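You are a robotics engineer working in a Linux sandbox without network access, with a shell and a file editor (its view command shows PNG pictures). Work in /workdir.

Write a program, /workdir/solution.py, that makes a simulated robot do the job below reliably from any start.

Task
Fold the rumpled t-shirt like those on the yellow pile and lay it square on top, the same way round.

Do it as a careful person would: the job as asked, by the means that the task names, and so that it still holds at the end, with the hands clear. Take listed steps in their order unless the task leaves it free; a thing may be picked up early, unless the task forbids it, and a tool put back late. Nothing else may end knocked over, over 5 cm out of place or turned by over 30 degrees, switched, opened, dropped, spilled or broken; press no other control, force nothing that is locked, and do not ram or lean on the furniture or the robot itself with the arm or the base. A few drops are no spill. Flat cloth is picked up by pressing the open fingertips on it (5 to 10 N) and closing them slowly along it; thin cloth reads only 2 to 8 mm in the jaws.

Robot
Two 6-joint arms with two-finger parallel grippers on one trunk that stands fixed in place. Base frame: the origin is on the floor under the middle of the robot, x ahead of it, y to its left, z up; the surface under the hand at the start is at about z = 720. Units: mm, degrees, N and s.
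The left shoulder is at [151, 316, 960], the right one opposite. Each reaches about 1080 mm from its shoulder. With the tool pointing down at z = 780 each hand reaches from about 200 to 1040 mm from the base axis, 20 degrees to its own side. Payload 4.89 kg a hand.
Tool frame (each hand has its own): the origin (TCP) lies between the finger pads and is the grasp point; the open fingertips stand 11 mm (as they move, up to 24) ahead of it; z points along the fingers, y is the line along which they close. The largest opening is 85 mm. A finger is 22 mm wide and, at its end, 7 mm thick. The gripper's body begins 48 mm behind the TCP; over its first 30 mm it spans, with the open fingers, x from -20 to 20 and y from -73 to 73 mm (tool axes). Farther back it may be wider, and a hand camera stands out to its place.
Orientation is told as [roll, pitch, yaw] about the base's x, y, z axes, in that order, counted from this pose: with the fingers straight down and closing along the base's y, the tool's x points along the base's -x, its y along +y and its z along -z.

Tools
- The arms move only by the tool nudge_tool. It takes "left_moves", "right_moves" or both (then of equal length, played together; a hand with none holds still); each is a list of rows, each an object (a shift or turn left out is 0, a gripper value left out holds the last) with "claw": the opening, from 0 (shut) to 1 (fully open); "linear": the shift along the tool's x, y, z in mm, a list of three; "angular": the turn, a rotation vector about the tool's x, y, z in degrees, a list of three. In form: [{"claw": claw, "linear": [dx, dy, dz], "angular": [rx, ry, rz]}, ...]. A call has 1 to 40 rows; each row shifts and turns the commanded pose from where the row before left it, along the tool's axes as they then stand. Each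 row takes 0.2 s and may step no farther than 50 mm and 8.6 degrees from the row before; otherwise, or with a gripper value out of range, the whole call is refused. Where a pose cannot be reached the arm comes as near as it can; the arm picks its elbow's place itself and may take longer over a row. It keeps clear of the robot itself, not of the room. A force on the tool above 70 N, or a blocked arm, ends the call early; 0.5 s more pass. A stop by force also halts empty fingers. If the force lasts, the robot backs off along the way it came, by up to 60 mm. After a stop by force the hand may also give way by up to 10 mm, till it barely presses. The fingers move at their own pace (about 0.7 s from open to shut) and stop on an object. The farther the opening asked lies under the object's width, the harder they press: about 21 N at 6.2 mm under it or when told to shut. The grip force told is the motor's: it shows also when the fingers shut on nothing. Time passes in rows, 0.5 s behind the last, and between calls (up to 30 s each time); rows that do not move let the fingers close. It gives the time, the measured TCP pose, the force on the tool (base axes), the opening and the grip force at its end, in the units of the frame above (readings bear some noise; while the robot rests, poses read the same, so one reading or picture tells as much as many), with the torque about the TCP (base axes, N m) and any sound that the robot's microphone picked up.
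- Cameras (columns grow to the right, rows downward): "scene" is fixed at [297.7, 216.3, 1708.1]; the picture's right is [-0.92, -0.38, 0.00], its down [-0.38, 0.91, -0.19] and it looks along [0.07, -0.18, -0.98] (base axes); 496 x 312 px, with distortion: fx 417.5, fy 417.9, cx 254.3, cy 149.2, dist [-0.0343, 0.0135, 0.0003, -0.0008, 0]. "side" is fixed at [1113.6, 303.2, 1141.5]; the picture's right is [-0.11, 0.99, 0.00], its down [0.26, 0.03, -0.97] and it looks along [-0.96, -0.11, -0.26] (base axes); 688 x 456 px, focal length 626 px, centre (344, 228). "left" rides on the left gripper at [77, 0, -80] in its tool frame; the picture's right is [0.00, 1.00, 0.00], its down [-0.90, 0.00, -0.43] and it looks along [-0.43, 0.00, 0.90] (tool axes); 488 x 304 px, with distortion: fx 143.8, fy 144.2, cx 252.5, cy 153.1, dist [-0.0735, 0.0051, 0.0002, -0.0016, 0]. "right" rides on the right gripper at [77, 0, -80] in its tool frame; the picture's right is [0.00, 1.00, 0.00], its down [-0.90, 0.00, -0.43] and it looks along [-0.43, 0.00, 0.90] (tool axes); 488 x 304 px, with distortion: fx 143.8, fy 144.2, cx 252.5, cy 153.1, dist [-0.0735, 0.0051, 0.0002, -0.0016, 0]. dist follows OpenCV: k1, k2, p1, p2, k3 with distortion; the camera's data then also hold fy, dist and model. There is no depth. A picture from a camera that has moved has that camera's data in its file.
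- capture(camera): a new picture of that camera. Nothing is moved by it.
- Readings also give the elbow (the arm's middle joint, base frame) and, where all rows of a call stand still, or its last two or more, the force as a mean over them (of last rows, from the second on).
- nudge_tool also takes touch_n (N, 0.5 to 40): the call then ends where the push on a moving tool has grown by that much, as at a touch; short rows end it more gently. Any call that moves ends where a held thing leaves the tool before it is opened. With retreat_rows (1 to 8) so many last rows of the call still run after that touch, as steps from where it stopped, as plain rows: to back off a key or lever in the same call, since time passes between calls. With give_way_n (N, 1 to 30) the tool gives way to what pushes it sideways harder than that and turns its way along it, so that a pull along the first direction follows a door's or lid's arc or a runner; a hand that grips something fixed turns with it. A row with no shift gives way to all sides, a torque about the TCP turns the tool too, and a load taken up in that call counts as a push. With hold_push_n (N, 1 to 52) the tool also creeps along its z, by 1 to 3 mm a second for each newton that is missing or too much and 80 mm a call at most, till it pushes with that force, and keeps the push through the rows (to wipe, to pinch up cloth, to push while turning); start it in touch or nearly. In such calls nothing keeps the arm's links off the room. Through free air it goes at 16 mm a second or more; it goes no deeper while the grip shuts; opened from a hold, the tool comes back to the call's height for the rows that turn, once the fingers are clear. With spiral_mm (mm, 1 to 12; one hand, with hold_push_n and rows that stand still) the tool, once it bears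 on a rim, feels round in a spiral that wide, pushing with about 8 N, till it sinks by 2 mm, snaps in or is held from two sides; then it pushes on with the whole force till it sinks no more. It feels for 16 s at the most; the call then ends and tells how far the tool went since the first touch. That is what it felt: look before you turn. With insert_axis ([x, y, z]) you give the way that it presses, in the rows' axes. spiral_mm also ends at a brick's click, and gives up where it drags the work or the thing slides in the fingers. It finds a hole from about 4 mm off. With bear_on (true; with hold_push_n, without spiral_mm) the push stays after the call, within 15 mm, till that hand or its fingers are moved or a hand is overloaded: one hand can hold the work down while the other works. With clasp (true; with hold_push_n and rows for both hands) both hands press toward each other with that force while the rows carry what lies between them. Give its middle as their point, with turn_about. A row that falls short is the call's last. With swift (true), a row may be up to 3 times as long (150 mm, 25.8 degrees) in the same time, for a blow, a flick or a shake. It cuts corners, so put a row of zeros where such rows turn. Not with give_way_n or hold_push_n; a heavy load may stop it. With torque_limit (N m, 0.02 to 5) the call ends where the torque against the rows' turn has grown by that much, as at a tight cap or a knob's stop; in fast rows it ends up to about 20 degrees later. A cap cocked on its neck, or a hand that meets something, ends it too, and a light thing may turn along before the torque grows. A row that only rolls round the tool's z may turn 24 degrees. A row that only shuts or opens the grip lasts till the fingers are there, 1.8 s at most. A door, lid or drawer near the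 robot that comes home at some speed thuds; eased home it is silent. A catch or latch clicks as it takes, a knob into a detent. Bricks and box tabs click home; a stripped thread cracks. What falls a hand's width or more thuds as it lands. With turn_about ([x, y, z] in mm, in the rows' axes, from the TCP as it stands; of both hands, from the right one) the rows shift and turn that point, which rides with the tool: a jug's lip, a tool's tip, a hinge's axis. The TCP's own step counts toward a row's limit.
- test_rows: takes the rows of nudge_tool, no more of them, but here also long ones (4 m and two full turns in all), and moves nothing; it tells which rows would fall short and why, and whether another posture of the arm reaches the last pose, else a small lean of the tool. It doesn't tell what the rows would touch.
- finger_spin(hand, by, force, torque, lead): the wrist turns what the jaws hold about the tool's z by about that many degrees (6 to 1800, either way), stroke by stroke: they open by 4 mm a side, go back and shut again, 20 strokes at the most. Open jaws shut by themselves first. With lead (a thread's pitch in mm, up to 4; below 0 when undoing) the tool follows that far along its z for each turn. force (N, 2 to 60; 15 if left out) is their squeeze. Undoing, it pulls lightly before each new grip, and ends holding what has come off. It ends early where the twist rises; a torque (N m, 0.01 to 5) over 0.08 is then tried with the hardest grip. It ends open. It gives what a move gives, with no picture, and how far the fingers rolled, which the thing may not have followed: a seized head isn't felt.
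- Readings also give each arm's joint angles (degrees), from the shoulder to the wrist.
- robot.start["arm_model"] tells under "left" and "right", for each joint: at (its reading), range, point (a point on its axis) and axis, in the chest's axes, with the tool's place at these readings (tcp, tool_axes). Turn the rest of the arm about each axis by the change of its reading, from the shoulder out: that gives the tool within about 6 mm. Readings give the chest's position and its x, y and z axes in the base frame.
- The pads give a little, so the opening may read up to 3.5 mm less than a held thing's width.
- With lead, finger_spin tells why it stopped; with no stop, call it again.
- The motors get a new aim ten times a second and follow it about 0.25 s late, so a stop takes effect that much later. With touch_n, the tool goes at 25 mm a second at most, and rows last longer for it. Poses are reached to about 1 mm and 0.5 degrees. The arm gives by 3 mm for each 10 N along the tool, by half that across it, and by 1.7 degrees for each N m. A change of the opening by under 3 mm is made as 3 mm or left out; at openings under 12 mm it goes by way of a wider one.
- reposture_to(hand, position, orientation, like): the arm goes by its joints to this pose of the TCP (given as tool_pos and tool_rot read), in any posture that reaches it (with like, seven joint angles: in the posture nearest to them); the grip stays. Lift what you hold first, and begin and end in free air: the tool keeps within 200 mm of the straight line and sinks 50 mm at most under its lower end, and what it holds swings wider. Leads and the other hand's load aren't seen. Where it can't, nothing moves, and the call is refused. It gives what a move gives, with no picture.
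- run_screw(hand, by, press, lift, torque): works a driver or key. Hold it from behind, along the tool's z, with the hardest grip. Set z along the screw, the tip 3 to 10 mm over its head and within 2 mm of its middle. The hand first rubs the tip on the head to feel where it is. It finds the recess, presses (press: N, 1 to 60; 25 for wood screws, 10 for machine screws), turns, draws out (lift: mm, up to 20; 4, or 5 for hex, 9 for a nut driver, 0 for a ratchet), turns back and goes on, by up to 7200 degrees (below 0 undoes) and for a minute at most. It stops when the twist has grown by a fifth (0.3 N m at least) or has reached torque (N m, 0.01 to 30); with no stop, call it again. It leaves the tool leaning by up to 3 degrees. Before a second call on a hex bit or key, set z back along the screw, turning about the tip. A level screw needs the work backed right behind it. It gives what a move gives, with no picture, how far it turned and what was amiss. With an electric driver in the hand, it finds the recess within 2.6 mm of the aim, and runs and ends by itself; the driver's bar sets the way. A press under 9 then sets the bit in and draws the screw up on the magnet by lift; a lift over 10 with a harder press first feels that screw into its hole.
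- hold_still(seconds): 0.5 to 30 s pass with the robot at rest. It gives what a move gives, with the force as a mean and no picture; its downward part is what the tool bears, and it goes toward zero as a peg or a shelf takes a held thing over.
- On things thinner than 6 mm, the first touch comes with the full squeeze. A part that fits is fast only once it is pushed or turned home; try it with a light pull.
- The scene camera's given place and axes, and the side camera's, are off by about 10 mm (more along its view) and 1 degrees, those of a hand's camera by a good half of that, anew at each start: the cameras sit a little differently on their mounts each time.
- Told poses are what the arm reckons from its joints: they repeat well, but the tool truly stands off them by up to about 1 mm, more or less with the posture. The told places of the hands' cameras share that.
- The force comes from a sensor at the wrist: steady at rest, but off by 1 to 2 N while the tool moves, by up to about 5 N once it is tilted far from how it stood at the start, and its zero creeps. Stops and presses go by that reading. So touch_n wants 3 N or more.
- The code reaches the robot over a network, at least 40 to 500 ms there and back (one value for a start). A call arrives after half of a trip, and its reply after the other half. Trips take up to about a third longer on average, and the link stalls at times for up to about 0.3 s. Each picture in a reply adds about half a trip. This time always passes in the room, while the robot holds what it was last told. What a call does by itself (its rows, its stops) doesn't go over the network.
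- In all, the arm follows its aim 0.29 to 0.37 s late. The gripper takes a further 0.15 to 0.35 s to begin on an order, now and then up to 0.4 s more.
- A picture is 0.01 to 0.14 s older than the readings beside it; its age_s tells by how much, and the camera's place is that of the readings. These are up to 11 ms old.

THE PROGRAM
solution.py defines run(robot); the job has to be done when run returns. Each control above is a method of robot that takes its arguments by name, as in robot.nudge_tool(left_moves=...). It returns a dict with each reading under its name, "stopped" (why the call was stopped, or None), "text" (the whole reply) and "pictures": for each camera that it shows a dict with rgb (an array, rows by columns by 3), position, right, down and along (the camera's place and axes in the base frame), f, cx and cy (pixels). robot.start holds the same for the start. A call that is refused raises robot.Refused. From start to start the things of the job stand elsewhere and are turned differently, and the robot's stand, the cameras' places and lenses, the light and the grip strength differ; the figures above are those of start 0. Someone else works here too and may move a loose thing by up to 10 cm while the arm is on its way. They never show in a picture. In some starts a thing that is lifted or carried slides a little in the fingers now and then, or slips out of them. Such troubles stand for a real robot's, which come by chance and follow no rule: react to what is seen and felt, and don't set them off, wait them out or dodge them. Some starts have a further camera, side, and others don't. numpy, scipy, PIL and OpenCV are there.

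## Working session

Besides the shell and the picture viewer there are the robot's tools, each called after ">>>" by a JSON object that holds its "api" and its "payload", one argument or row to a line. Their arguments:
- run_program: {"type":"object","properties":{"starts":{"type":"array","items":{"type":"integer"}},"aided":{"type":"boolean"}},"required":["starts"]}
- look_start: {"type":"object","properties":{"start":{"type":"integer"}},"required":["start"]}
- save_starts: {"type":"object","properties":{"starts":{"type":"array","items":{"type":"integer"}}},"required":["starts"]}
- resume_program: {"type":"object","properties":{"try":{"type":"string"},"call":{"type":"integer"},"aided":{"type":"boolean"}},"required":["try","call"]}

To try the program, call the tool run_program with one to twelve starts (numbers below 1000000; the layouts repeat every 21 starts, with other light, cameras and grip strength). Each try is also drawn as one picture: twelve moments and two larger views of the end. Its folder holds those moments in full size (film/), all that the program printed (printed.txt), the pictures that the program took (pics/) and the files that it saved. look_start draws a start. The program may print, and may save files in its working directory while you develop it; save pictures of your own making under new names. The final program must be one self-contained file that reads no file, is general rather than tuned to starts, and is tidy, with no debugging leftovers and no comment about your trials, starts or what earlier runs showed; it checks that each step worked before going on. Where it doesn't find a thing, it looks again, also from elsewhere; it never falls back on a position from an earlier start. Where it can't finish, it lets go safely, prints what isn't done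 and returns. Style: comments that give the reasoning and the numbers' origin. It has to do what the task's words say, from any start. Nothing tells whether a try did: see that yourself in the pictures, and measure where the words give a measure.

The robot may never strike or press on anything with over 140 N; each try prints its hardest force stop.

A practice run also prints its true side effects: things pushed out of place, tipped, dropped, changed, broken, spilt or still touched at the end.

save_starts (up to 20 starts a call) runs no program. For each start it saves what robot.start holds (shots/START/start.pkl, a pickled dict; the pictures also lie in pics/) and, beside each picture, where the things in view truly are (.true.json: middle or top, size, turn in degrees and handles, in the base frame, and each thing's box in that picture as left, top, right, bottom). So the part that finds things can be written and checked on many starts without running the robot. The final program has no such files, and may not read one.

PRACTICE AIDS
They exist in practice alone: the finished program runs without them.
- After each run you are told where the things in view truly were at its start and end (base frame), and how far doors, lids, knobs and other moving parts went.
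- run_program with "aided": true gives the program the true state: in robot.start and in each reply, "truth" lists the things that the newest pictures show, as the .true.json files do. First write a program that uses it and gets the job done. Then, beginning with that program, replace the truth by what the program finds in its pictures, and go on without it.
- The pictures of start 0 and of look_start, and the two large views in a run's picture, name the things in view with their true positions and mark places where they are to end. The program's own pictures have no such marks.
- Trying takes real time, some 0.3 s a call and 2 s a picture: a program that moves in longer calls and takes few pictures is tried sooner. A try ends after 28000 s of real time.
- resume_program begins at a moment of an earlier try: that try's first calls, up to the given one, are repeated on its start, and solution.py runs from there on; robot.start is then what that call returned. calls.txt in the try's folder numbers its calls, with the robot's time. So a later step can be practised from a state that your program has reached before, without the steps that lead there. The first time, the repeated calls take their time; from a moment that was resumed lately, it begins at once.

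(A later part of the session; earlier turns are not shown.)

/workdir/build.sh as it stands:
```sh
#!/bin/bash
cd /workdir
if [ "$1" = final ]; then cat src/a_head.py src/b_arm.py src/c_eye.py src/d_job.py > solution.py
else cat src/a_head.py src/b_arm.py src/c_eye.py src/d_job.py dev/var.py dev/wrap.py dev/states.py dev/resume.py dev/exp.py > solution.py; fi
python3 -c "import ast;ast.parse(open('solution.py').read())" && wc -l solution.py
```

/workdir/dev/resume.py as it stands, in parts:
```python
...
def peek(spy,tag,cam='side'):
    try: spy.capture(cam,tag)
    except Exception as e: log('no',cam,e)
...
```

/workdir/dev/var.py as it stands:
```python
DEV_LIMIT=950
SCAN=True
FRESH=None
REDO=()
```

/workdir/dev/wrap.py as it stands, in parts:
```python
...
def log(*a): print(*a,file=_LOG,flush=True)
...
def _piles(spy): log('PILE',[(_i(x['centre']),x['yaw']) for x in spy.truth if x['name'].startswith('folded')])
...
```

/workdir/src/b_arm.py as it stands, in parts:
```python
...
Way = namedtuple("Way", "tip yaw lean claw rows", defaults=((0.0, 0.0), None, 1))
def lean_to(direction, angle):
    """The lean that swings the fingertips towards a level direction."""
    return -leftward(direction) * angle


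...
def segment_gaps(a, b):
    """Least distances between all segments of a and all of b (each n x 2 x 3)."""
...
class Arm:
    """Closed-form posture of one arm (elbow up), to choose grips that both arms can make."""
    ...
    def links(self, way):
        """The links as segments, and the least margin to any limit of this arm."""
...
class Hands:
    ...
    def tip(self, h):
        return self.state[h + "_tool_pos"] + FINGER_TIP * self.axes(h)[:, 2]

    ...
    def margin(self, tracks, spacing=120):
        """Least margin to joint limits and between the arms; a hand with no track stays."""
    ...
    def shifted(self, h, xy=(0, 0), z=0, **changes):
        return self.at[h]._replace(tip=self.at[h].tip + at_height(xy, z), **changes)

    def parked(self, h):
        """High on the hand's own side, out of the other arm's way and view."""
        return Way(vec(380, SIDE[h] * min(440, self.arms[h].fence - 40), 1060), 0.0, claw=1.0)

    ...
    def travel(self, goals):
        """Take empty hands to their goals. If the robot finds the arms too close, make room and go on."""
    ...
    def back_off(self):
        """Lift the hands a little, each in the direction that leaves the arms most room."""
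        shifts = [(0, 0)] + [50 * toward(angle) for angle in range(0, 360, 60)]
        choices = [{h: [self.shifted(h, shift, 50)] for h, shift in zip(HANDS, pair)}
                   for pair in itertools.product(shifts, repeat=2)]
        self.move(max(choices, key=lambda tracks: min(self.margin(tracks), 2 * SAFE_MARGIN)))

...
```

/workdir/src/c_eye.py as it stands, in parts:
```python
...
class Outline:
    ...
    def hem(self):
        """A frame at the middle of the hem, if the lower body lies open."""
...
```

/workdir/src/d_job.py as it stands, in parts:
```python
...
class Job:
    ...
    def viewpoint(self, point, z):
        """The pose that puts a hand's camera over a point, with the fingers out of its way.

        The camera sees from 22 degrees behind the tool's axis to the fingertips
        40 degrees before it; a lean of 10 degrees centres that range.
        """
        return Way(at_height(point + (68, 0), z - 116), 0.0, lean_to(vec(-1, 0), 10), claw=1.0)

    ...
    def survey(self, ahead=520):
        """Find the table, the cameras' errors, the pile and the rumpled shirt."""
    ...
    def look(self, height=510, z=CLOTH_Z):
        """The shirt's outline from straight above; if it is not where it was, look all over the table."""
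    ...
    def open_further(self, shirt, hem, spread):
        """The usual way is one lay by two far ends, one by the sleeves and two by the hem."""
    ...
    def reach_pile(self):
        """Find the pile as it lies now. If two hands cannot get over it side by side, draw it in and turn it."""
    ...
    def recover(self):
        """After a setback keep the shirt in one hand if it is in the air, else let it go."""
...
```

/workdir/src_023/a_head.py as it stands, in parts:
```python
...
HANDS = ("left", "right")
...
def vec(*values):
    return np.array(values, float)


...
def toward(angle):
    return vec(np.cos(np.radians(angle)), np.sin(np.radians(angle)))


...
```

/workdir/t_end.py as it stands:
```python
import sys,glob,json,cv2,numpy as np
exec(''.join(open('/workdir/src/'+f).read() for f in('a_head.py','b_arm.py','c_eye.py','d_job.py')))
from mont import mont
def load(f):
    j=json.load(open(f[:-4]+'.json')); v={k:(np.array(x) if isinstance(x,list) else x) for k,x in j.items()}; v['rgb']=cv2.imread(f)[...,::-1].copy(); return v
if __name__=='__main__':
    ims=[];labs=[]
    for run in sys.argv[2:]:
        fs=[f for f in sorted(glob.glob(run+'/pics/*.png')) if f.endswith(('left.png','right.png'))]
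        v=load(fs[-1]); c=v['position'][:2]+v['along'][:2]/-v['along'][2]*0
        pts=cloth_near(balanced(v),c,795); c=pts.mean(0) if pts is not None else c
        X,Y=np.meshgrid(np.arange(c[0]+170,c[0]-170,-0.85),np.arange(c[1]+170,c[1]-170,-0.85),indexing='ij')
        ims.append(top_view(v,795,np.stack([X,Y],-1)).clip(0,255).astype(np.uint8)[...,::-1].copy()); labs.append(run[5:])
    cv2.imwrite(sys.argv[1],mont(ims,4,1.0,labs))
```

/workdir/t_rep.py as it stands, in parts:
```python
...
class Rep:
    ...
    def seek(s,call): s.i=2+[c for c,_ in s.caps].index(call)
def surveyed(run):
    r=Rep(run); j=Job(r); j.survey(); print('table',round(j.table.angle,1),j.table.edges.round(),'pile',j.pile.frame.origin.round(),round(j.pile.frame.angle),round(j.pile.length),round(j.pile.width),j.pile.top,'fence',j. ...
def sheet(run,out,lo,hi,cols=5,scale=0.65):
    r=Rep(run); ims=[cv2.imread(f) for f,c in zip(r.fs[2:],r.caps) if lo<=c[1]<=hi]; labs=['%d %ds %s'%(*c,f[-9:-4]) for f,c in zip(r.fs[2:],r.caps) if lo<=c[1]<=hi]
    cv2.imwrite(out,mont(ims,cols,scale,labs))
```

View /workdir/tmp/s.png

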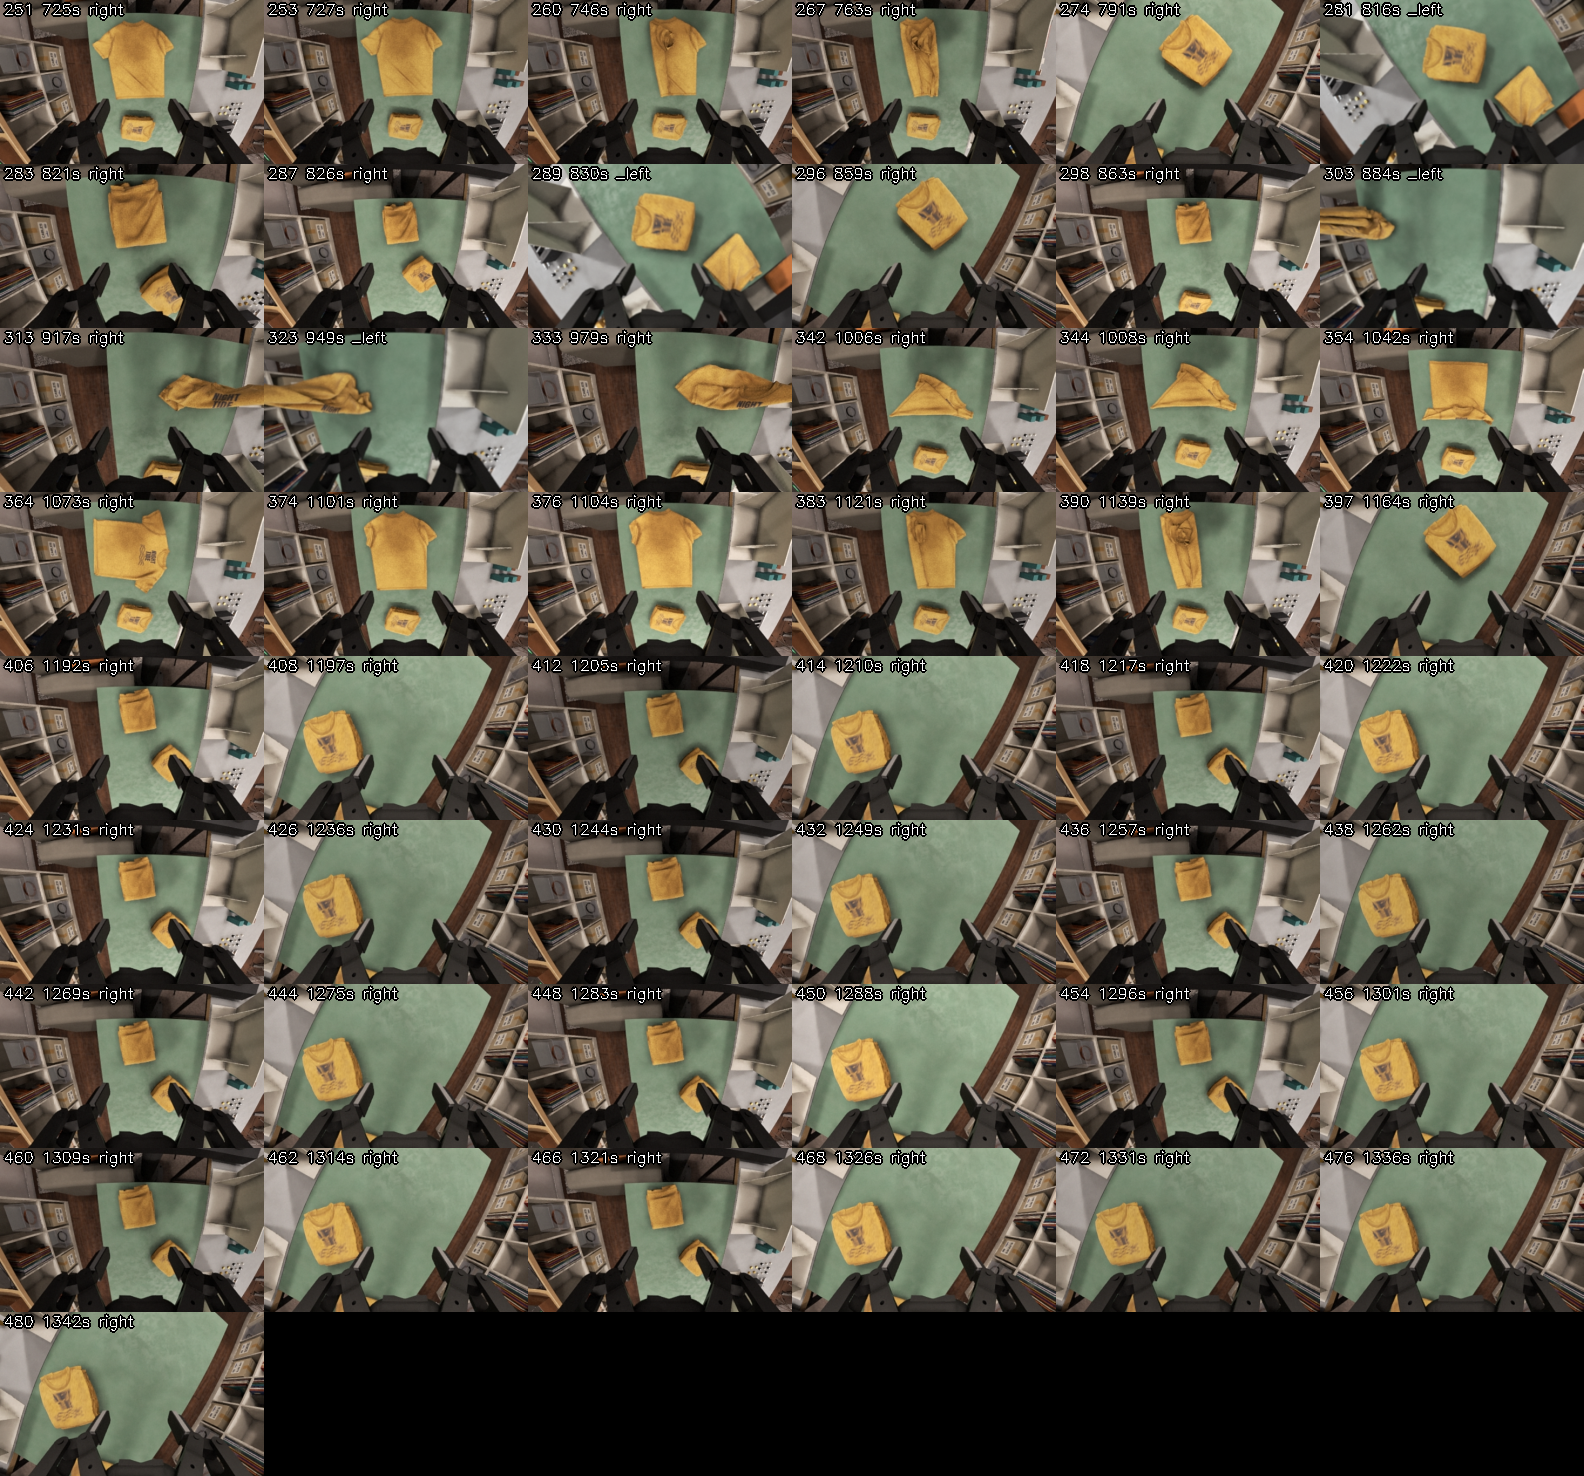

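```bash
cd /workdir; cat > cl.sh <<'E'
awk -v a=$2 -v b=$3 '{d=$2-p;p=$2} $2>=a&&$2<=b{if($4=="capture")printf "C%s@%d ",$1,$2; else printf "%.1f ",d}END{print ""}' runs/$1/calls.txt
E
bash cl.sh 024_start256 510 570; bash cl.sh 024_start256 760 870;  bash cl.sh 024_start256 1139 1200; echo; bash cl.sh 024_start254 940 1300; cat > tmp/a.py <<'E'
import sys; sys.path.insert(0,'/workdir')
from t_rep import *
r,j=surveyed('runs/024_start256')
class X(Exception):pass
_s=j.slide_pile
def sl(goal,*a,**k):
    print('slide',j.pile.frame.origin.round(),round(j.pile.frame.angle),'->',goal.round()); _s(goal,*a,**k); raise X
j.slide_pile=sl
home=j.pile.frame
for t,at in ((539,(465,-100)),(791,(460,-100)),(1164,(469,-124))):
    call=[c for c,x in r.caps if int(x)==t][0]; r.seek(call); r.verbose=True; j.shirt_at=vec(*at); j.pile.frame=home; j.home=None if t<1000 else j.home
    if t>1000: j.home=None
    try: j.reach_pile()
    except X: pass
E
python3 tmp/a.py; sed -n '/def slide_pile/,/self.pile.frame = /p' src/d_job.py >/dev/null; python3 -c "
from t_rep import *
sheet('runs/024_start256','tmp/s.png',460,565,4,0.8)"
```

```text
3.3 C182@512 4.1 1.4 6.0 4.8 2.7 7.6 C189@539 4.6 1.9 2.0 1.3 3.5 C195@552 4.8 C197@557 4.7 C199@562 2.3 1.3 
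3.2 C267@763 3.8 1.5 7.2 4.9 3.8 7.5 C274@791 4.5 1.9 8.7 3.0 1.7 4.4 C281@816 4.8 C283@821 1.8 1.1 1.9 C287@826 4.7 C289@830 8.2 1.7 8.7 3.3 1.6 4.7 C296@859 4.7 C298@863 2.4 1.2 
3.5 C390@1139 3.6 2.1 2.7 4.7 3.8 7.7 C397@1164 4.4 1.6 8.8 4.6 1.1 1.5 2.4 3.5 C406@1192 5.6 C408@1197 1.9 

4.9 C276@944 4.4 1.6 3.9 5.0 2.5 1.3 4.4 2.8 5.7 C286@976 4.6 2.6 9.2 3.2 2.9 3.4 2.6 1.6 1.5 1.7 1.3 1.3 1.4 4.1 C301@1018 3.7 1.6 7.4 2.8 2.0 1.5 3.7 C309@1041 3.8 1.6 7.9 2.4 1.8 1.4 4.4 C317@1065 4.7 1.7 15.4 8.2 C322@1095 3.9 1.6 4.2 3.4 3.3 3.7 2.7 4.9 C331@1123 4.4 1.7 9.6 4.4 3.0 1.3 4.4 2.9 4.9 C341@1160 5.1 2.5 3.6 5.4 2.1 1.3 4.2 3.8 6.7 C351@1195 5.4 1.7 14.7 3.9 3.4 3.5 2.6 1.6 1.5 1.5 1.5 4.1 C364@1241 3.5 1.6 8.8 9.3 C369@1265 4.8 1.6 4.3 3.2 3.4 1.3 3.7 2.9 4.0 C379@1295 2.0 C381@1297 
table 0.0 [ 310. -371. 1492.  334.] pile [1075.  -76.] 82 235 214 772.0 fence 304.40016235373747
   move ['view_over', 'travel', 'move'] 1 {'left': ([380.0, 264.0, 1084.0], [-0.0, 0.0, -0.0]), 'right': ([946.0, -120.0, 978.0], [4.0, 20.0, -149.0])}
   pic right runs/024_start256/pics/228_right.png (189, 539.1)
slide [1075.  -76.] 82 -> [775.  74.]
   move ['slide_pile', 'travel', 'move'] 18 {'left': ([380.0, 264.0, 1084.0], [-0.0, 0.0, -0.0]), 'right': ([984.0, -63.0, 912.0], [1.0, -32.0, -9.0])}
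   move ['sl', 'slide_pile', 'move'] 5 {'right': ([1013.0, -68.0, 792.0], [1.0, -32.0, -9.0])}
   move ['sl', 'slide_pile', 'move'] 40 {'right': ([819.0, 31.0, 793.0], [-0.0, -30.0, -32.0])}
   move ['sl', 'slide_pile', 'move'] 20 {'right': ([731.0, 118.0, 793.0], [-0.0, -30.0, -45.0])}
   move ['sl', 'slide_pile', 'move'] 4 {'right': ([696.0, 154.0, 923.0], [-0.0, -30.0, -45.0])}
   move ['view_over', 'travel', 'move'] 14 {'left': ([380.0, 264.0, 1084.0], [-0.0, 0.0, -0.0]), 'right': ([946.0, -120.0, 978.0], [4.0, 20.0, -148.0])}
   pic right runs/024_start256/pics/320_right.png (274, 791.9)
slide [1080.  -72.] 81 -> [770.  85.]
   move ['slide_pile', 'travel', 'move'] 18 {'left': ([380.0, 264.0, 1084.0], [-0.0, 0.0, -0.0]), 'right': ([988.0, -58.0, 912.0], [2.0, -34.0, -10.0])}
   move ['sl', 'slide_pile', 'move'] 5 {'right': ([1017.0, -63.0, 792.0], [2.0, -34.0, -10.0])}
   move ['sl', 'slide_pile', 'move'] 40 {'right': ([817.0, 40.0, 793.0], [-0.0, -30.0, -32.0])}
   move ['sl', 'slide_pile', 'move'] 20 {'right': ([726.0, 129.0, 793.0], [-0.0, -30.0, -45.0])}
   move ['sl', 'slide_pile', 'move'] 4 {'right': ([691.0, 164.0, 923.0], [-0.0, -30.0, -45.0])}
   move ['view_over', 'travel', 'move'] 14 {'left': ([380.0, 264.0, 1084.0], [-0.0, 0.0, -0.0]), 'right': ([946.0, -120.0, 978.0], [4.0, 20.0, -149.0])}
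   pic right runs/024_start256/pics/450_right.png (397, 1164.0)
slide [1087.  -69.] 73 -> [779. 116.]
   move ['slide_pile', 'travel', 'move'] 17 {'left': ([380.0, 264.0, 1084.0], [-0.0, 0.0, -0.0]), 'right': ([995.0, -43.0, 911.0], [8.0, -38.0, -21.0])}
   move ['sl', 'slide_pile', 'move'] 5 {'right': ([1024.0, -52.0, 790.0], [9.0, -39.0, -22.0])}
   move ['sl', 'slide_pile', 'move'] 40 {'right': ([828.0, 68.0, 793.0], [0.0, -30.0, -35.0])}
   move ['sl', 'slide_pile', 'move'] 20 {'right': ([735.0, 160.0, 793.0], [0.0, -30.0, -45.0])}
   move ['sl', 'slide_pile', 'move'] 4 {'right': ([699.0, 195.0, 923.0], [2.0, -30.0, -46.0])}
```

View /workdir/tmp/s.png

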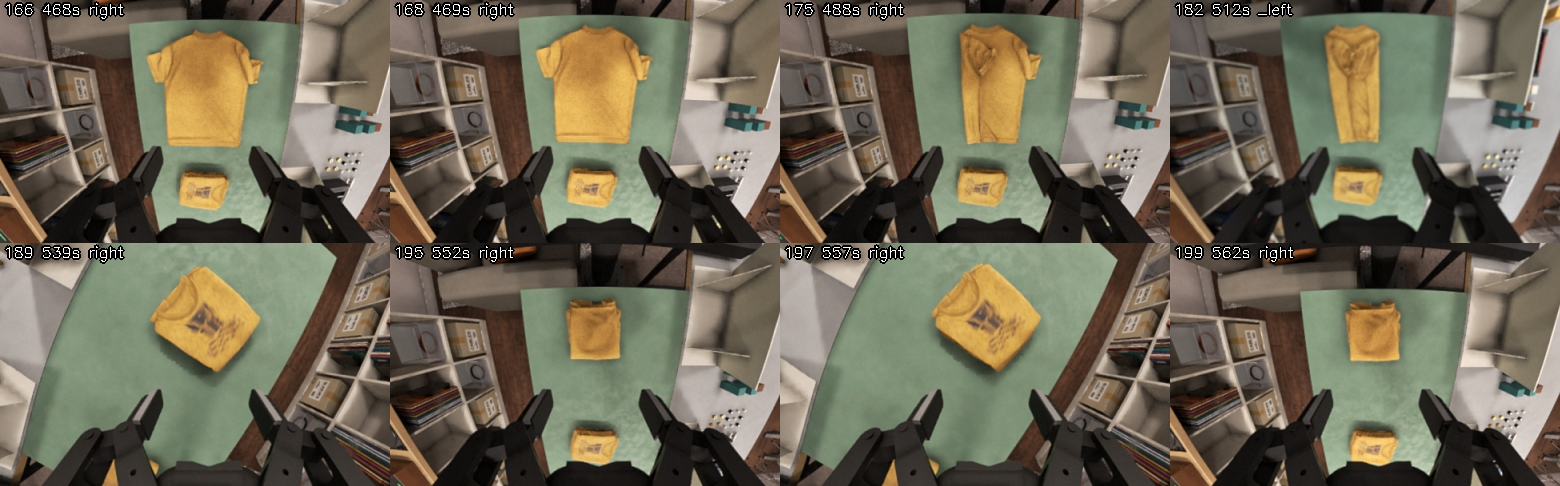

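```bash
cd /workdir; python3 -c "
from t_rep import *
sheet('runs/024_start254','tmp/s.png',360,1300,6,0.54)"; bash cl.sh 024_start254 0 945; cat dev/exp.py | head -40; cat dev/states.py | head -20; cat dev/resume.py | head; tail -20 dev/wrap.py
```

```text
3.2 C2@3 C3@4 4.6 C5@9 C6@10 5.4 C8@15 C9@16 3.0 C11@19 C12@20 6.1 C14@27 1.9 C16@29 2.7 C18@32 3.2 1.6 4.1 9.9 C23@51 4.8 1.6 4.1 4.2 3.5 1.3 2.5 2.9 9.5 C33@86 4.7 1.7 8.6 3.4 4.5 1.2 3.6 2.9 4.9 C43@122 5.3 2.5 8.9 4.2 2.1 3.6 2.9 5.0 C52@157 4.1 1.7 3.2 5.0 2.2 1.4 5.1 3.7 5.7 C62@190 5.7 1.6 3.1 4.9 2.2 1.3 4.2 2.9 4.1 C72@220 4.0 1.6 11.1 3.0 4.0 1.2 3.2 2.6 4.3 C82@255 4.0 1.6 3.3 5.4 2.0 1.3 4.2 2.6 5.6 C92@286 5.6 1.7 8.2 4.9 2.2 1.2 4.4 2.8 4.1 C102@321 1.9 C104@324 3.6 1.7 3.7 3.5 3.5 4.7 C111@345 5.3 1.7 8.2 2.8 2.9 4.4 C118@371 4.4 1.6 7.4 5.1 3.6 5.0 C125@398 4.0 C127@403 5.0 1.6 9.5 6.4 4.5 3.8 5.1 C135@439 2.9 C137@442 1.7 C139@444 3.5 1.7 8.6 3.0 8.6 C145@470 4.0 1.6 4.2 4.6 3.0 2.1 1.2 3.1 9.6 C155@504 4.8 1.6 7.8 3.6 3.4 2.1 1.8 2.9 9.6 C165@542 4.8 1.6 8.8 3.5 3.6 1.2 1.5 3.1 9.7 C175@580 3.9 1.7 8.8 4.2 3.0 1.3 1.4 2.8 9.5 C185@617 4.7 1.6 9.3 3.4 2.7 1.4 3.6 3.0 4.3 C195@652 4.3 1.6 8.8 9.8 C200@677 3.8 1.6 9.1 3.9 2.4 1.2 1.4 3.7 9.1 C210@713 3.7 1.7 3.5 3.9 2.5 1.3 1.7 2.8 9.5 C220@745 4.7 1.6 7.8 3.7 2.9 2.2 1.4 2.8 9.6 C230@782 4.7 1.7 8.4 4.5 2.9 2.1 1.5 2.8 9.4 C240@820 3.9 2.6 8.8 3.4 3.2 2.2 3.9 2.7 4.1 C250@855 1.9 C252@858 3.3 1.6 9.0 8.8 C257@881 4.8 1.7 8.7 4.1 3.0 3.7 2.6 4.2 C266@914 4.3 1.7 4.3 4.3 2.6 1.2 3.6 2.7 4.9 C276@944 

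def experiment(job,spy,name): pass
def far_test(job,spy):
    job.survey(); _piles(spy)
    job.shirt_at=vec(470,-70)
    sp=Job.slide_pile
    def _sp(self,*a,**k):
        sp(self,*a,**k); spy.capture('right','slid'); _piles(spy); log('expected',_i(self.pile.frame.origin),round(self.pile.frame.angle)); peek(spy,'slid','scene')
    Job.slide_pile=_sp
    job.reach_pile(); _piles(spy)
    job.return_pile(); _piles(spy)
    job.leave()
def fence_test(job,spy):
    job.survey(); H=job.hands; f=H.arms['left'].fence
    H.travel({h:H.parked(h) for h in HANDS})
    P=[(330,f+70,1160,0),(608,205,984,0),(540,230,824,0),(540,230,730,0),(540,230,730,-90),(540,230,730,60),(315,225,1105,-90),(415,225,1025,-90),(715,225,730,-90),(715,270,730,-90),(745,270,800,-90),
       (380,f-40,1060,0),(400,200,824,0),(400,200,730,0),(350,250,730,0),(350,250,730,-90),(350,60,730,-90),(600,260,730,-45),(830,150,730,-90),(830,250,730,-90),(860,250,800,-90),(860,180,1200,-90),(380,f-40,1060,0)]
    for x,y,z,yaw in P:
        try: H.move({'left':[Way(vec(x,y,z),yaw,claw=.4)]},step=25)
        except Setback as e: log('FAILED at',x,y,z,yaw); H.move({'left':[H.shifted('left',(0,-80),120)]})
    job.leave()
STATES={227.3: {'name': '009_start63:88', 'table': (-0.016, [179.956, -812.368, 1039.46, 437.43]), 'pile': [[369.17, -329.11], 13.557, 228.782, 206.424, 776.0], 'mounts': {'left': [0.114, 1.013, 0.471, 0.949, 2.721, -2.952], 'right': [0.012, -0.084, -0.124, -1.396, -2.763, -6.089]}, 'shirt': [430.0, 81.0]}, 274.8: {'name': '009_start74:108', 'table': (0.061, [227.649, -859.979, 930.692, 389.963]), 'pile': [[483.933, -318.003], 1.247, 232.581, 210.624, 774.0], 'mounts': {'left': [0.045, -0.332, -0.185, -0.408, -1.241, 8.252], 'right': [0.211, -0.256, -0.816, 3.744, 2.242, 18.486]}, 'shirt': [431.0,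 69.0]}, 201.6: {'name': '009_start63:79', 'table': (-0.016, [179.956, -812.368, 1039.46, 437.43]), 'pile': [[369.064, -328.821], 13.552, 228.139, 206.836, 776.0], 'mounts': {'left': [0.114, 1.013, 0.471, 0.949, 2.721, -2.952], 'right': [0.012, -0.084, -0.124, -1.396, -2.763, -6.089]}, 'shirt': [533.0, 83.0]}, 249.1: {'name': '009_start74:99', 'table': (0.061, [227.649, -859.979, 930.692, 389.963]), 'pile': [[483.479, -317.722], 1.243, 231.597, 210.041, 774.0], 'mounts': {'left': [0.045, -0.332, -0.185, -0.408, -1.241, 8.252], 'right': [0.211, -0.256, -0.816, 3.744, 2.242, 18.486]}, 'shirt': [528.0, 50.0]}}

_full=run
def run(robot):
    if robot.start['t']<1: return _full(robot)
    st=STATES[min(STATES,key=lambda t:abs(t-robot.start['t']))]
    spy=Spy(robot); spy.start=dict(robot.start)
    log('resumed',st['name'],robot.start['t'],list(robot.start))
    if 'arm_model' not in spy.start:
        spy.start['arm_model']={h:{'point':[[60,420*SIDE[h],0]]} for h in HANDS}; spy.start['chest position']=[0,0,960]
    job=spy.job=Job(spy)
def run(robot):
    global TIME_LIMIT
    spy=Spy(robot); t=spy.shirt()
    layout=t and _HEAPS.get(int(round(t['centre'][0])))
    log('layout',layout); TIME_LIMIT=DEV_LIMIT
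    init=Job.__init__
    def _init(self,r): init(self,r); spy.job=self
    Job.__init__=_init
    fault=Job.fault_on_pile; redone=[]
    def _fault(self):
        r=fault(self); print(round(spy.o['t']),r,np.round(self.seen,2).tolist()); _piles(spy)
        if layout in REDO and not r and not redone: redone.append(1); return 'forced redo'
        if SCAN: scan(self,spy,self.pile.frame.origin,790)
        return r
    Job.fault_on_pile=_fault
    try:
        if FRESH and layout in (4,8): FRESH(Job(spy),spy)
        else: _run(spy)
    except Exception:
        log(_tb.format_exc()); print(_tb.format_exc()[-400:])
```

View /workdir/tmp/s.png

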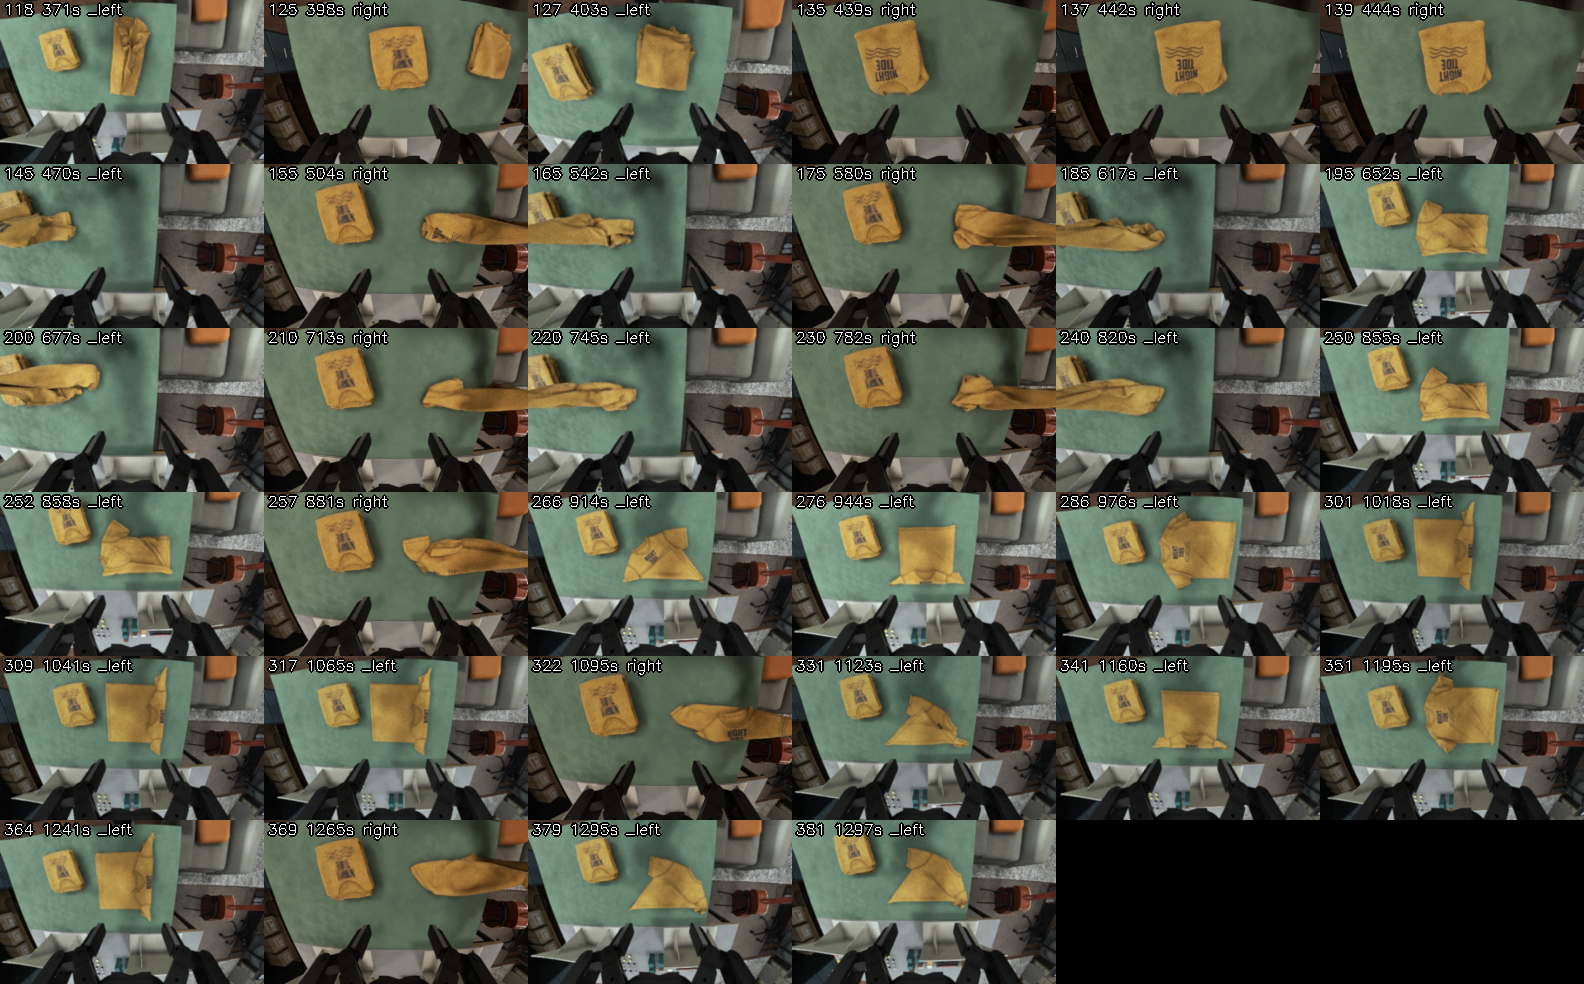

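```bash
cd /workdir; cat > tmp/a.py <<'E'
import sys; sys.path.insert(0,'/workdir')
from t_rep import *
r,j=surveyed('runs/024_start254'); H=j.hands
_a=H.assign
def assign(c):
    x=_a(c); print('assign',round(x[1]),x[0] and {h:(t[0].tip.round().tolist(),round(t[0].yaw),t[-1].tip.round().tolist(),round(t[-1].yaw)) for h,t in x[0].items()}); return x
H.assign=assign
N='shoulder upper fore w1 w2 hand jaws cam'.split()
def gap(ways):
    L=[H.arms[h].links(ways[h]) for h in HANDS]; g=segment_gaps(L[0][0],L[1][0])-Arm.RADII[:,None]-Arm.RADII[None]; i,k=np.unravel_index(g.argmin(),g.shape)
    return round(g.min()),N[i],N[k],round(L[0][1]),round(L[1][1])
for call,lays in ((286,['ends','sleeves','hem']),(301,['ends','sleeves','hem','sleeves']),(309,['ends','sleeves','hem','sleeves']),(351,['ends','sleeves','hem'])):
    r.verbose=False; H.held=set(); H.travel({h:H.parked(h) for h in HANDS})
    r.seek(call); j.shirt_at=vec(540,60); j.lays=lays
    s=j.look(); hem=s.hem(); r.verbose=True; print('---',call,hem.origin.round(),round(hem.angle))
    j.open_further(s,hem,False)
    if not H.held:
        for dz in (0,50,100): print(dz,gap({h:H.shifted(h,z=dz) for h in HANDS}))
        if call in(286,351): H.back_off(); print(gap(H.at))
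E
python3 tmp/a.py | cut -c1-230
```

```text
table -0.2 [ 229. -856.  931.  391.] pile [ 483. -316.] 8 232 210 774.0 fence inf
--- 286 [543. 345.] -92
assign 34 {'left': ([778.0, -2.0, 724.0], -5, [802.0, 195.0, 724.0], 0), 'right': ([335.0, 35.0, 724.0], -5, [278.0, 195.0, 724.0], 0)}
assign 34 {'left': ([778.0, -2.0, 724.0], -5, [802.0, 195.0, 724.0], 0), 'right': ([335.0, 35.0, 724.0], -5, [278.0, 195.0, 724.0], 0)}
   move ['pinch', 'travel', 'move'] 12 {'left': ([778.0, -2.0, 848.0], [0.0, 0.0, -5.0]), 'right': ([335.0, 35.0, 848.0], [0.0, 0.0, -5.0])}
   move ['take', 'pinch', 'move'] 3 {'left': ([778.0, -2.0, 748.0], [0.0, 0.0, -5.0]), 'right': ([335.0, 35.0, 748.0], [0.0, 0.0, -5.0])}
   move ['relay', 'take', 'pinch'] 9 {'left': ([778.0, -2.0, 748.0], [0.0, 0.0, -5.0]), 'right': ([335.0, 35.0, 748.0], [0.0, 0.0, -5.0])}
   move ['lay_by_sleeves', 'relay', 'move'] 11 {'left': ([753.0, -167.0, 1085.0], [-13.0, -15.0, 2.0]), 'right': ([321.0, -173.0, 1086.0], [0.0, 0.0, 0.0])}
   move ['relay', 'tauten', 'move'] 1 {'left': ([794.0, -166.0, 1084.0], [-17.0, -20.0, 3.0]), 'right': ([278.0, -172.0, 1086.0], [0.0, 0.0, 0.0])}
   move ['relay', 'lay', 'move'] 12 {'left': ([802.0, 195.0, 750.0], [0.0, 0.0, -0.0]), 'right': ([278.0, 195.0, 750.0], [0.0, 0.0, 0.0])}
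   move ['release', 'let_go', 'move'] 6 {'left': ([803.0, 225.0, 820.0], [0.0, 0.0, -0.0]), 'right': ([278.0, 225.0, 820.0], [0.0, 0.0, 0.0])}
0 (-8, 'upper', 'w2', 496, 330)
50 (-27, 'upper', 'w2', 496, 330)
100 (-43, 'upper', 'w2', 496, 330)
   move ['<module>', 'back_off', 'move'] 2 {'left': ([752.0, 225.0, 870.0], [0.0, 0.0, -0.0]), 'right': ([302.0, 182.0, 870.0], [0.0, 0.0, 0.0])}
(39, 'upper', 'w2', 495, 342)
--- 301 [ 536. -136.] 88
assign 66 {'left': ([697.0, -126.0, 724.0], -2, [718.0, 328.0, 724.0], 0), 'right': ([375.0, -113.0, 724.0], -2, [362.0, 327.0, 724.0], 0)}
assign 66 {'left': ([697.0, -126.0, 724.0], -2, [718.0, 328.0, 724.0], 0), 'right': ([375.0, -113.0, 724.0], -2, [362.0, 327.0, 724.0], 0)}
   move ['pinch', 'travel', 'move'] 9 {'left': ([696.0, -126.0, 848.0], [0.0, 0.0, -2.0]), 'right': ([375.0, -113.0, 848.0], [0.0, 0.0, -2.0])}
   move ['take', 'pinch', 'move'] 3 {'left': ([697.0, -126.0, 748.0], [0.0, 0.0, -2.0]), 'right': ([375.0, -113.0, 748.0], [0.0, 0.0, -2.0])}
   move ['relay', 'take', 'pinch'] 6 {'left': ([697.0, -126.0, 748.0], [0.0, 0.0, -2.0]), 'right': ([375.0, -113.0, 748.0], [0.0, 0.0, -2.0])}
   move ['lay_by_hem', 'relay', 'move'] 13 {'left': ([691.0, -170.0, 1222.0], [-18.0, -19.0, 3.0]), 'right': ([382.0, -178.0, 1224.0], [0.0, 0.0, 0.0])}
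   move ['relay', 'tauten', 'move'] 1 {'left': ([709.0, -170.0, 1221.0], [-20.0, -20.0, 4.0]), 'right': ([362.0, -178.0, 1224.0], [0.0, 0.0, 0.0])}
   move ['relay', 'lay', 'move'] 16 {'left': ([718.0, 328.0, 750.0], [0.0, -0.0, 0.0]), 'right': ([362.0, 328.0, 750.0], [0.0, 0.0, 0.0])}
   move ['release', 'let_go', 'move'] 6 {'left': ([717.0, 358.0, 820.0], [0.0, -0.0, 0.0]), 'right': ([362.0, 358.0, 820.0], [0.0, 0.0, 0.0])}
0 (38, 'upper', 'w1', 491, 331)
50 (28, 'upper', 'w2', 491, 331)
100 (20, 'upper', 'w1', 491, 331)
--- 309 [ 536. -136.] 88
assign 66 {'left': ([697.0, -127.0, 724.0], -2, [718.0, 327.0, 724.0], 0), 'right': ([375.0, -113.0, 724.0], -2, [362.0, 328.0, 724.0], 0)}
assign 66 {'left': ([697.0, -127.0, 724.0], -2, [718.0, 327.0, 724.0], 0), 'right': ([375.0, -113.0, 724.0], -2, [362.0, 328.0, 724.0], 0)}
   move ['pinch', 'travel', 'move'] 9 {'left': ([697.0, -127.0, 848.0], [0.0, -0.0, -2.0]), 'right': ([375.0, -113.0, 848.0], [0.0, 0.0, -2.0])}
   move ['take', 'pinch', 'move'] 3 {'left': ([697.0, -127.0, 748.0], [0.0, -0.0, -2.0]), 'right': ([375.0, -113.0, 748.0], [0.0, 0.0, -2.0])}
   move ['relay', 'take', 'pinch'] 6 {'left': ([697.0, -127.0, 748.0], [0.0, -0.0, -2.0]), 'right': ([375.0, -113.0, 748.0], [0.0, 0.0, -2.0])}
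   move ['lay_by_hem', 'relay', 'move'] 13 {'left': ([690.0, -170.0, 1222.0], [-18.0, -19.0, 3.0]), 'right': ([382.0, -178.0, 1224.0], [0.0, 0.0, -0.0])}
   move ['relay', 'tauten', 'move'] 1 {'left': ([709.0, -170.0, 1221.0], [-20.0, -20.0, 4.0]), 'right': ([362.0, -178.0, 1224.0], [0.0, 0.0, -0.0])}
   move ['relay', 'lay', 'move'] 16 {'left': ([718.0, 328.0, 750.0], [0.0, -0.0, -0.0]), 'right': ([363.0, 328.0, 750.0], [0.0, 0.0, -0.0])}
   move ['release', 'let_go', 'move'] 6 {'left': ([717.0, 358.0, 820.0], [0.0, -0.0, -0.0]), 'right': ([362.0, 358.0, 820.0], [0.0, 0.0, -0.0])}
0 (38, 'upper', 'w1', 491, 331)
50 (28, 'upper', 'w1', 491, 331)
100 (20, 'upper', 'w1', 491, 331)
--- 351 [548. 343.] -90
assign 35 {'left': ([767.0, 27.0, 724.0], 2, [802.0, 193.0, 724.0], 0), 'right': ([309.0, 12.0, 724.0], 2, [278.0, 193.0, 724.0], 0)}
assign 35 {'left': ([767.0, 27.0, 724.0], 2, [802.0, 193.0, 724.0], 0), 'right': ([309.0, 12.0, 724.0], 2, [278.0, 193.0, 724.0], 0)}
   move ['pinch', 'travel', 'move'] 12 {'left': ([767.0, 26.0, 848.0], [0.0, -0.0, 2.0]), 'right': ([310.0, 12.0, 848.0], [0.0, 0.0, 2.0])}
   move ['take', 'pinch', 'move'] 3 {'left': ([767.0, 26.0, 748.0], [0.0, -0.0, 2.0]), 'right': ([310.0, 12.0, 748.0], [0.0, 0.0, 2.0])}
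   move ['relay', 'take', 'pinch'] 9 {'left': ([767.0, 26.0, 748.0], [0.0, -0.0, 2.0]), 'right': ([310.0, 12.0, 748.0], [0.0, 0.0, 2.0])}
   move ['lay_by_sleeves', 'relay', 'move'] 10 {'left': ([760.0, -166.0, 1082.0], [-13.0, -15.0, 2.0]), 'right': ([314.0, -171.0, 1083.0], [0.0, 0.0, 0.0])}
   move ['relay', 'tauten', 'move'] 1 {'left': ([794.0, -164.0, 1081.0], [-17.0, -20.0, 3.0]), 'right': ([278.0, -171.0, 1083.0], [0.0, 0.0, 0.0])}
   move ['relay', 'lay', 'move'] 12 {'left': ([802.0, 193.0, 750.0], [-0.0, -0.0, -0.0]), 'right': ([277.0, 193.0, 750.0], [0.0, 0.0, 0.0])}
   move ['release', 'let_go', 'move'] 6 {'left': ([802.0, 223.0, 820.0], [-0.0, -0.0, -0.0]), 'right': ([278.0, 223.0, 820.0], [0.0, 0.0, 0.0])}
0 (-7, 'upper', 'w2', 496, 330)
50 (-26, 'upper', 'w2', 496, 330)
100 (-42, 'upper', 'w2', 496, 330)
   move ['<module>', 'back_off', 'move'] 2 {'left': ([752.0, 223.0, 870.0], [-0.0, -0.0, -0.0]), 'right': ([302.0, 180.0, 870.0], [0.0, 0.0, 0.0])}
(39, 'upper', 'w2', 495, 342)
```

```bash
cd /workdir; cp dev/exp.py dev/exp_old.py; cat > dev/exp.py <<'E'

def experiment(job,spy,name): pass
def _try(f,*a,**k):
    try: f(*a,**k)
    except Setback as e: log('FAILED',e); return True
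def far_test(job,spy):
    H=job.hands
    job.survey(); _piles(spy)
    job.shirt_at=vec(465,-100)
    for _ in range(2):
        if not _try(job.reach_pile): break
        job.recover()
    _piles(spy)
    # the lift at the end of a long draw
    w=Way(vec(743.5,151.5,900),-45,lean_to(toward(-45),30),1.0)
    _try(H.travel,{'right':w,'left':H.parked('left')})
    log('margin',H.margin({'right':[w]}))
    rows=H.rows({'right':[w._replace(tip=vec(743.5,151.5,772)),w._replace(tip=vec(708,187,902))]},45)
    o=spy.r.test_rows(right_moves=rows['right']); log('TEST',o['text'][:600])
def cross_test(job,spy):
    H=job.hands
    for y in (195,):
        _try(H.travel,{'left':Way(vec(790,0,900),0.,claw=.28),'right':Way(vec(278,0,900),0.,claw=.28)})
        _try(H.move,{'left':[Way(vec(802,0,730),0.)],'right':[Way(vec(278,0,730),0.)]})
        _try(H.move,{'left':[Way(vec(802,y,727),0.)],'right':[Way(vec(278,y,727),0.)]})
        log('margin',H.margin({h:[H.at[h]] for h in HANDS}))
        _try(H.release,HANDS,vec(0,30)); log('margin',H.margin({h:[H.at[h]] for h in HANDS}))
        peek(spy,'x','scene')
        job.table=None
        _try(H.travel,{'left':job.viewpoint(vec(540,60),1230),'right':H.parked('right')})
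E
grep -n "def peek" -A6 dev/*.py | head; sed -i 's/^FRESH=.*/FRESH=lambda j,s:(far_test if s.shirt()["centre"][1]<0 else cross_test)(j,s)/' dev/var.py; sed -i 's/if FRESH and layout in (4,8): FRESH/if FRESH: FRESH/' dev/wrap.py; ./build.sh
```

```text
dev/resume.py:16:def peek(spy,tag,cam='side'):
dev/resume.py-17-    try: spy.capture(cam,tag)
dev/resume.py-18-    except Exception as e: log('no',cam,e)
dev/resume.py-19-def finish(job,spy):
dev/resume.py-20-    job.fault_on_pile(); print(np.round(job.seen,2).tolist())
dev/resume.py-21-    log('PILE',[(_i(x['centre']),x['yaw']) for x in spy.truth if x['name'].startswith('folded')])
dev/resume.py-22-    peek(spy,'end')
1733 solution.py
```

>>> {"api": "run_program", "payload": {
  "starts": [256,257],
  "aided": true
}}

```text
start 256: the program ran to its end; ended at 59 s after 27 calls; force stops 0; side effects: ts pile was pushed out of place; picture: runs/025_start256/film.png
truly, at the start (base frame, mm): tour t-shirt middle [527.0, -144.0, 757.0], its own corners (two of the hem, then the upper outer ends) [[612.0, -136.0, 722.0], [526.0, -172.0, 722.0], [491.0, -48.0, 721.0], [599.0, -206.0, 721.0]], the middle of its top edge [428.0, -95.0, 727.0], 17% lying open
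truly, at the end (base frame, mm): tour t-shirt middle [527.0, -144.0, 757.0], its own corners (two of the hem, then the upper outer ends) [[612.0, -136.0, 722.0], [526.0, -172.0, 722.0], [491.0, -48.0, 721.0], [599.0, -206.0, 721.0]], the middle of its top edge [428.0, -95.0, 727.0], 17% lying open; folded tour t-shirt middle [787.0, 76.0, 772.0], turned -45.0 degrees; folded tour t-shirt middle [784.0, 73.0, 751.0], turned -44.0 degrees; folded tour t-shirt middle [793.0, 73.0, 730.0], turned -46.0 degrees

start 257: the program ran to its end; ended at 16 s after 8 calls; force stops 0; side effects: none; picture: runs/025_start257/film.png
truly, at the start (base frame, mm): tour t-shirt middle [449.0, 206.0, 757.0], its own corners (two of the hem, then the upper outer ends) [[416.0, 127.0, 722.0], [426.0, 220.0, 722.0], [551.0, 192.0, 721.0], [361.0, 171.0, 721.0]], the middle of its top edge [540.0, 270.0, 727.0], 17% lying open
truly, at the end (base frame, mm): tour t-shirt middle [449.0, 206.0, 757.0], its own corners (two of the hem, then the upper outer ends) [[416.0, 127.0, 722.0], [426.0, 220.0, 722.0], [551.0, 192.0, 721.0], [361.0, 171.0, 721.0]], the middle of its top edge [540.0, 270.0, 727.0], 17% lying open
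```

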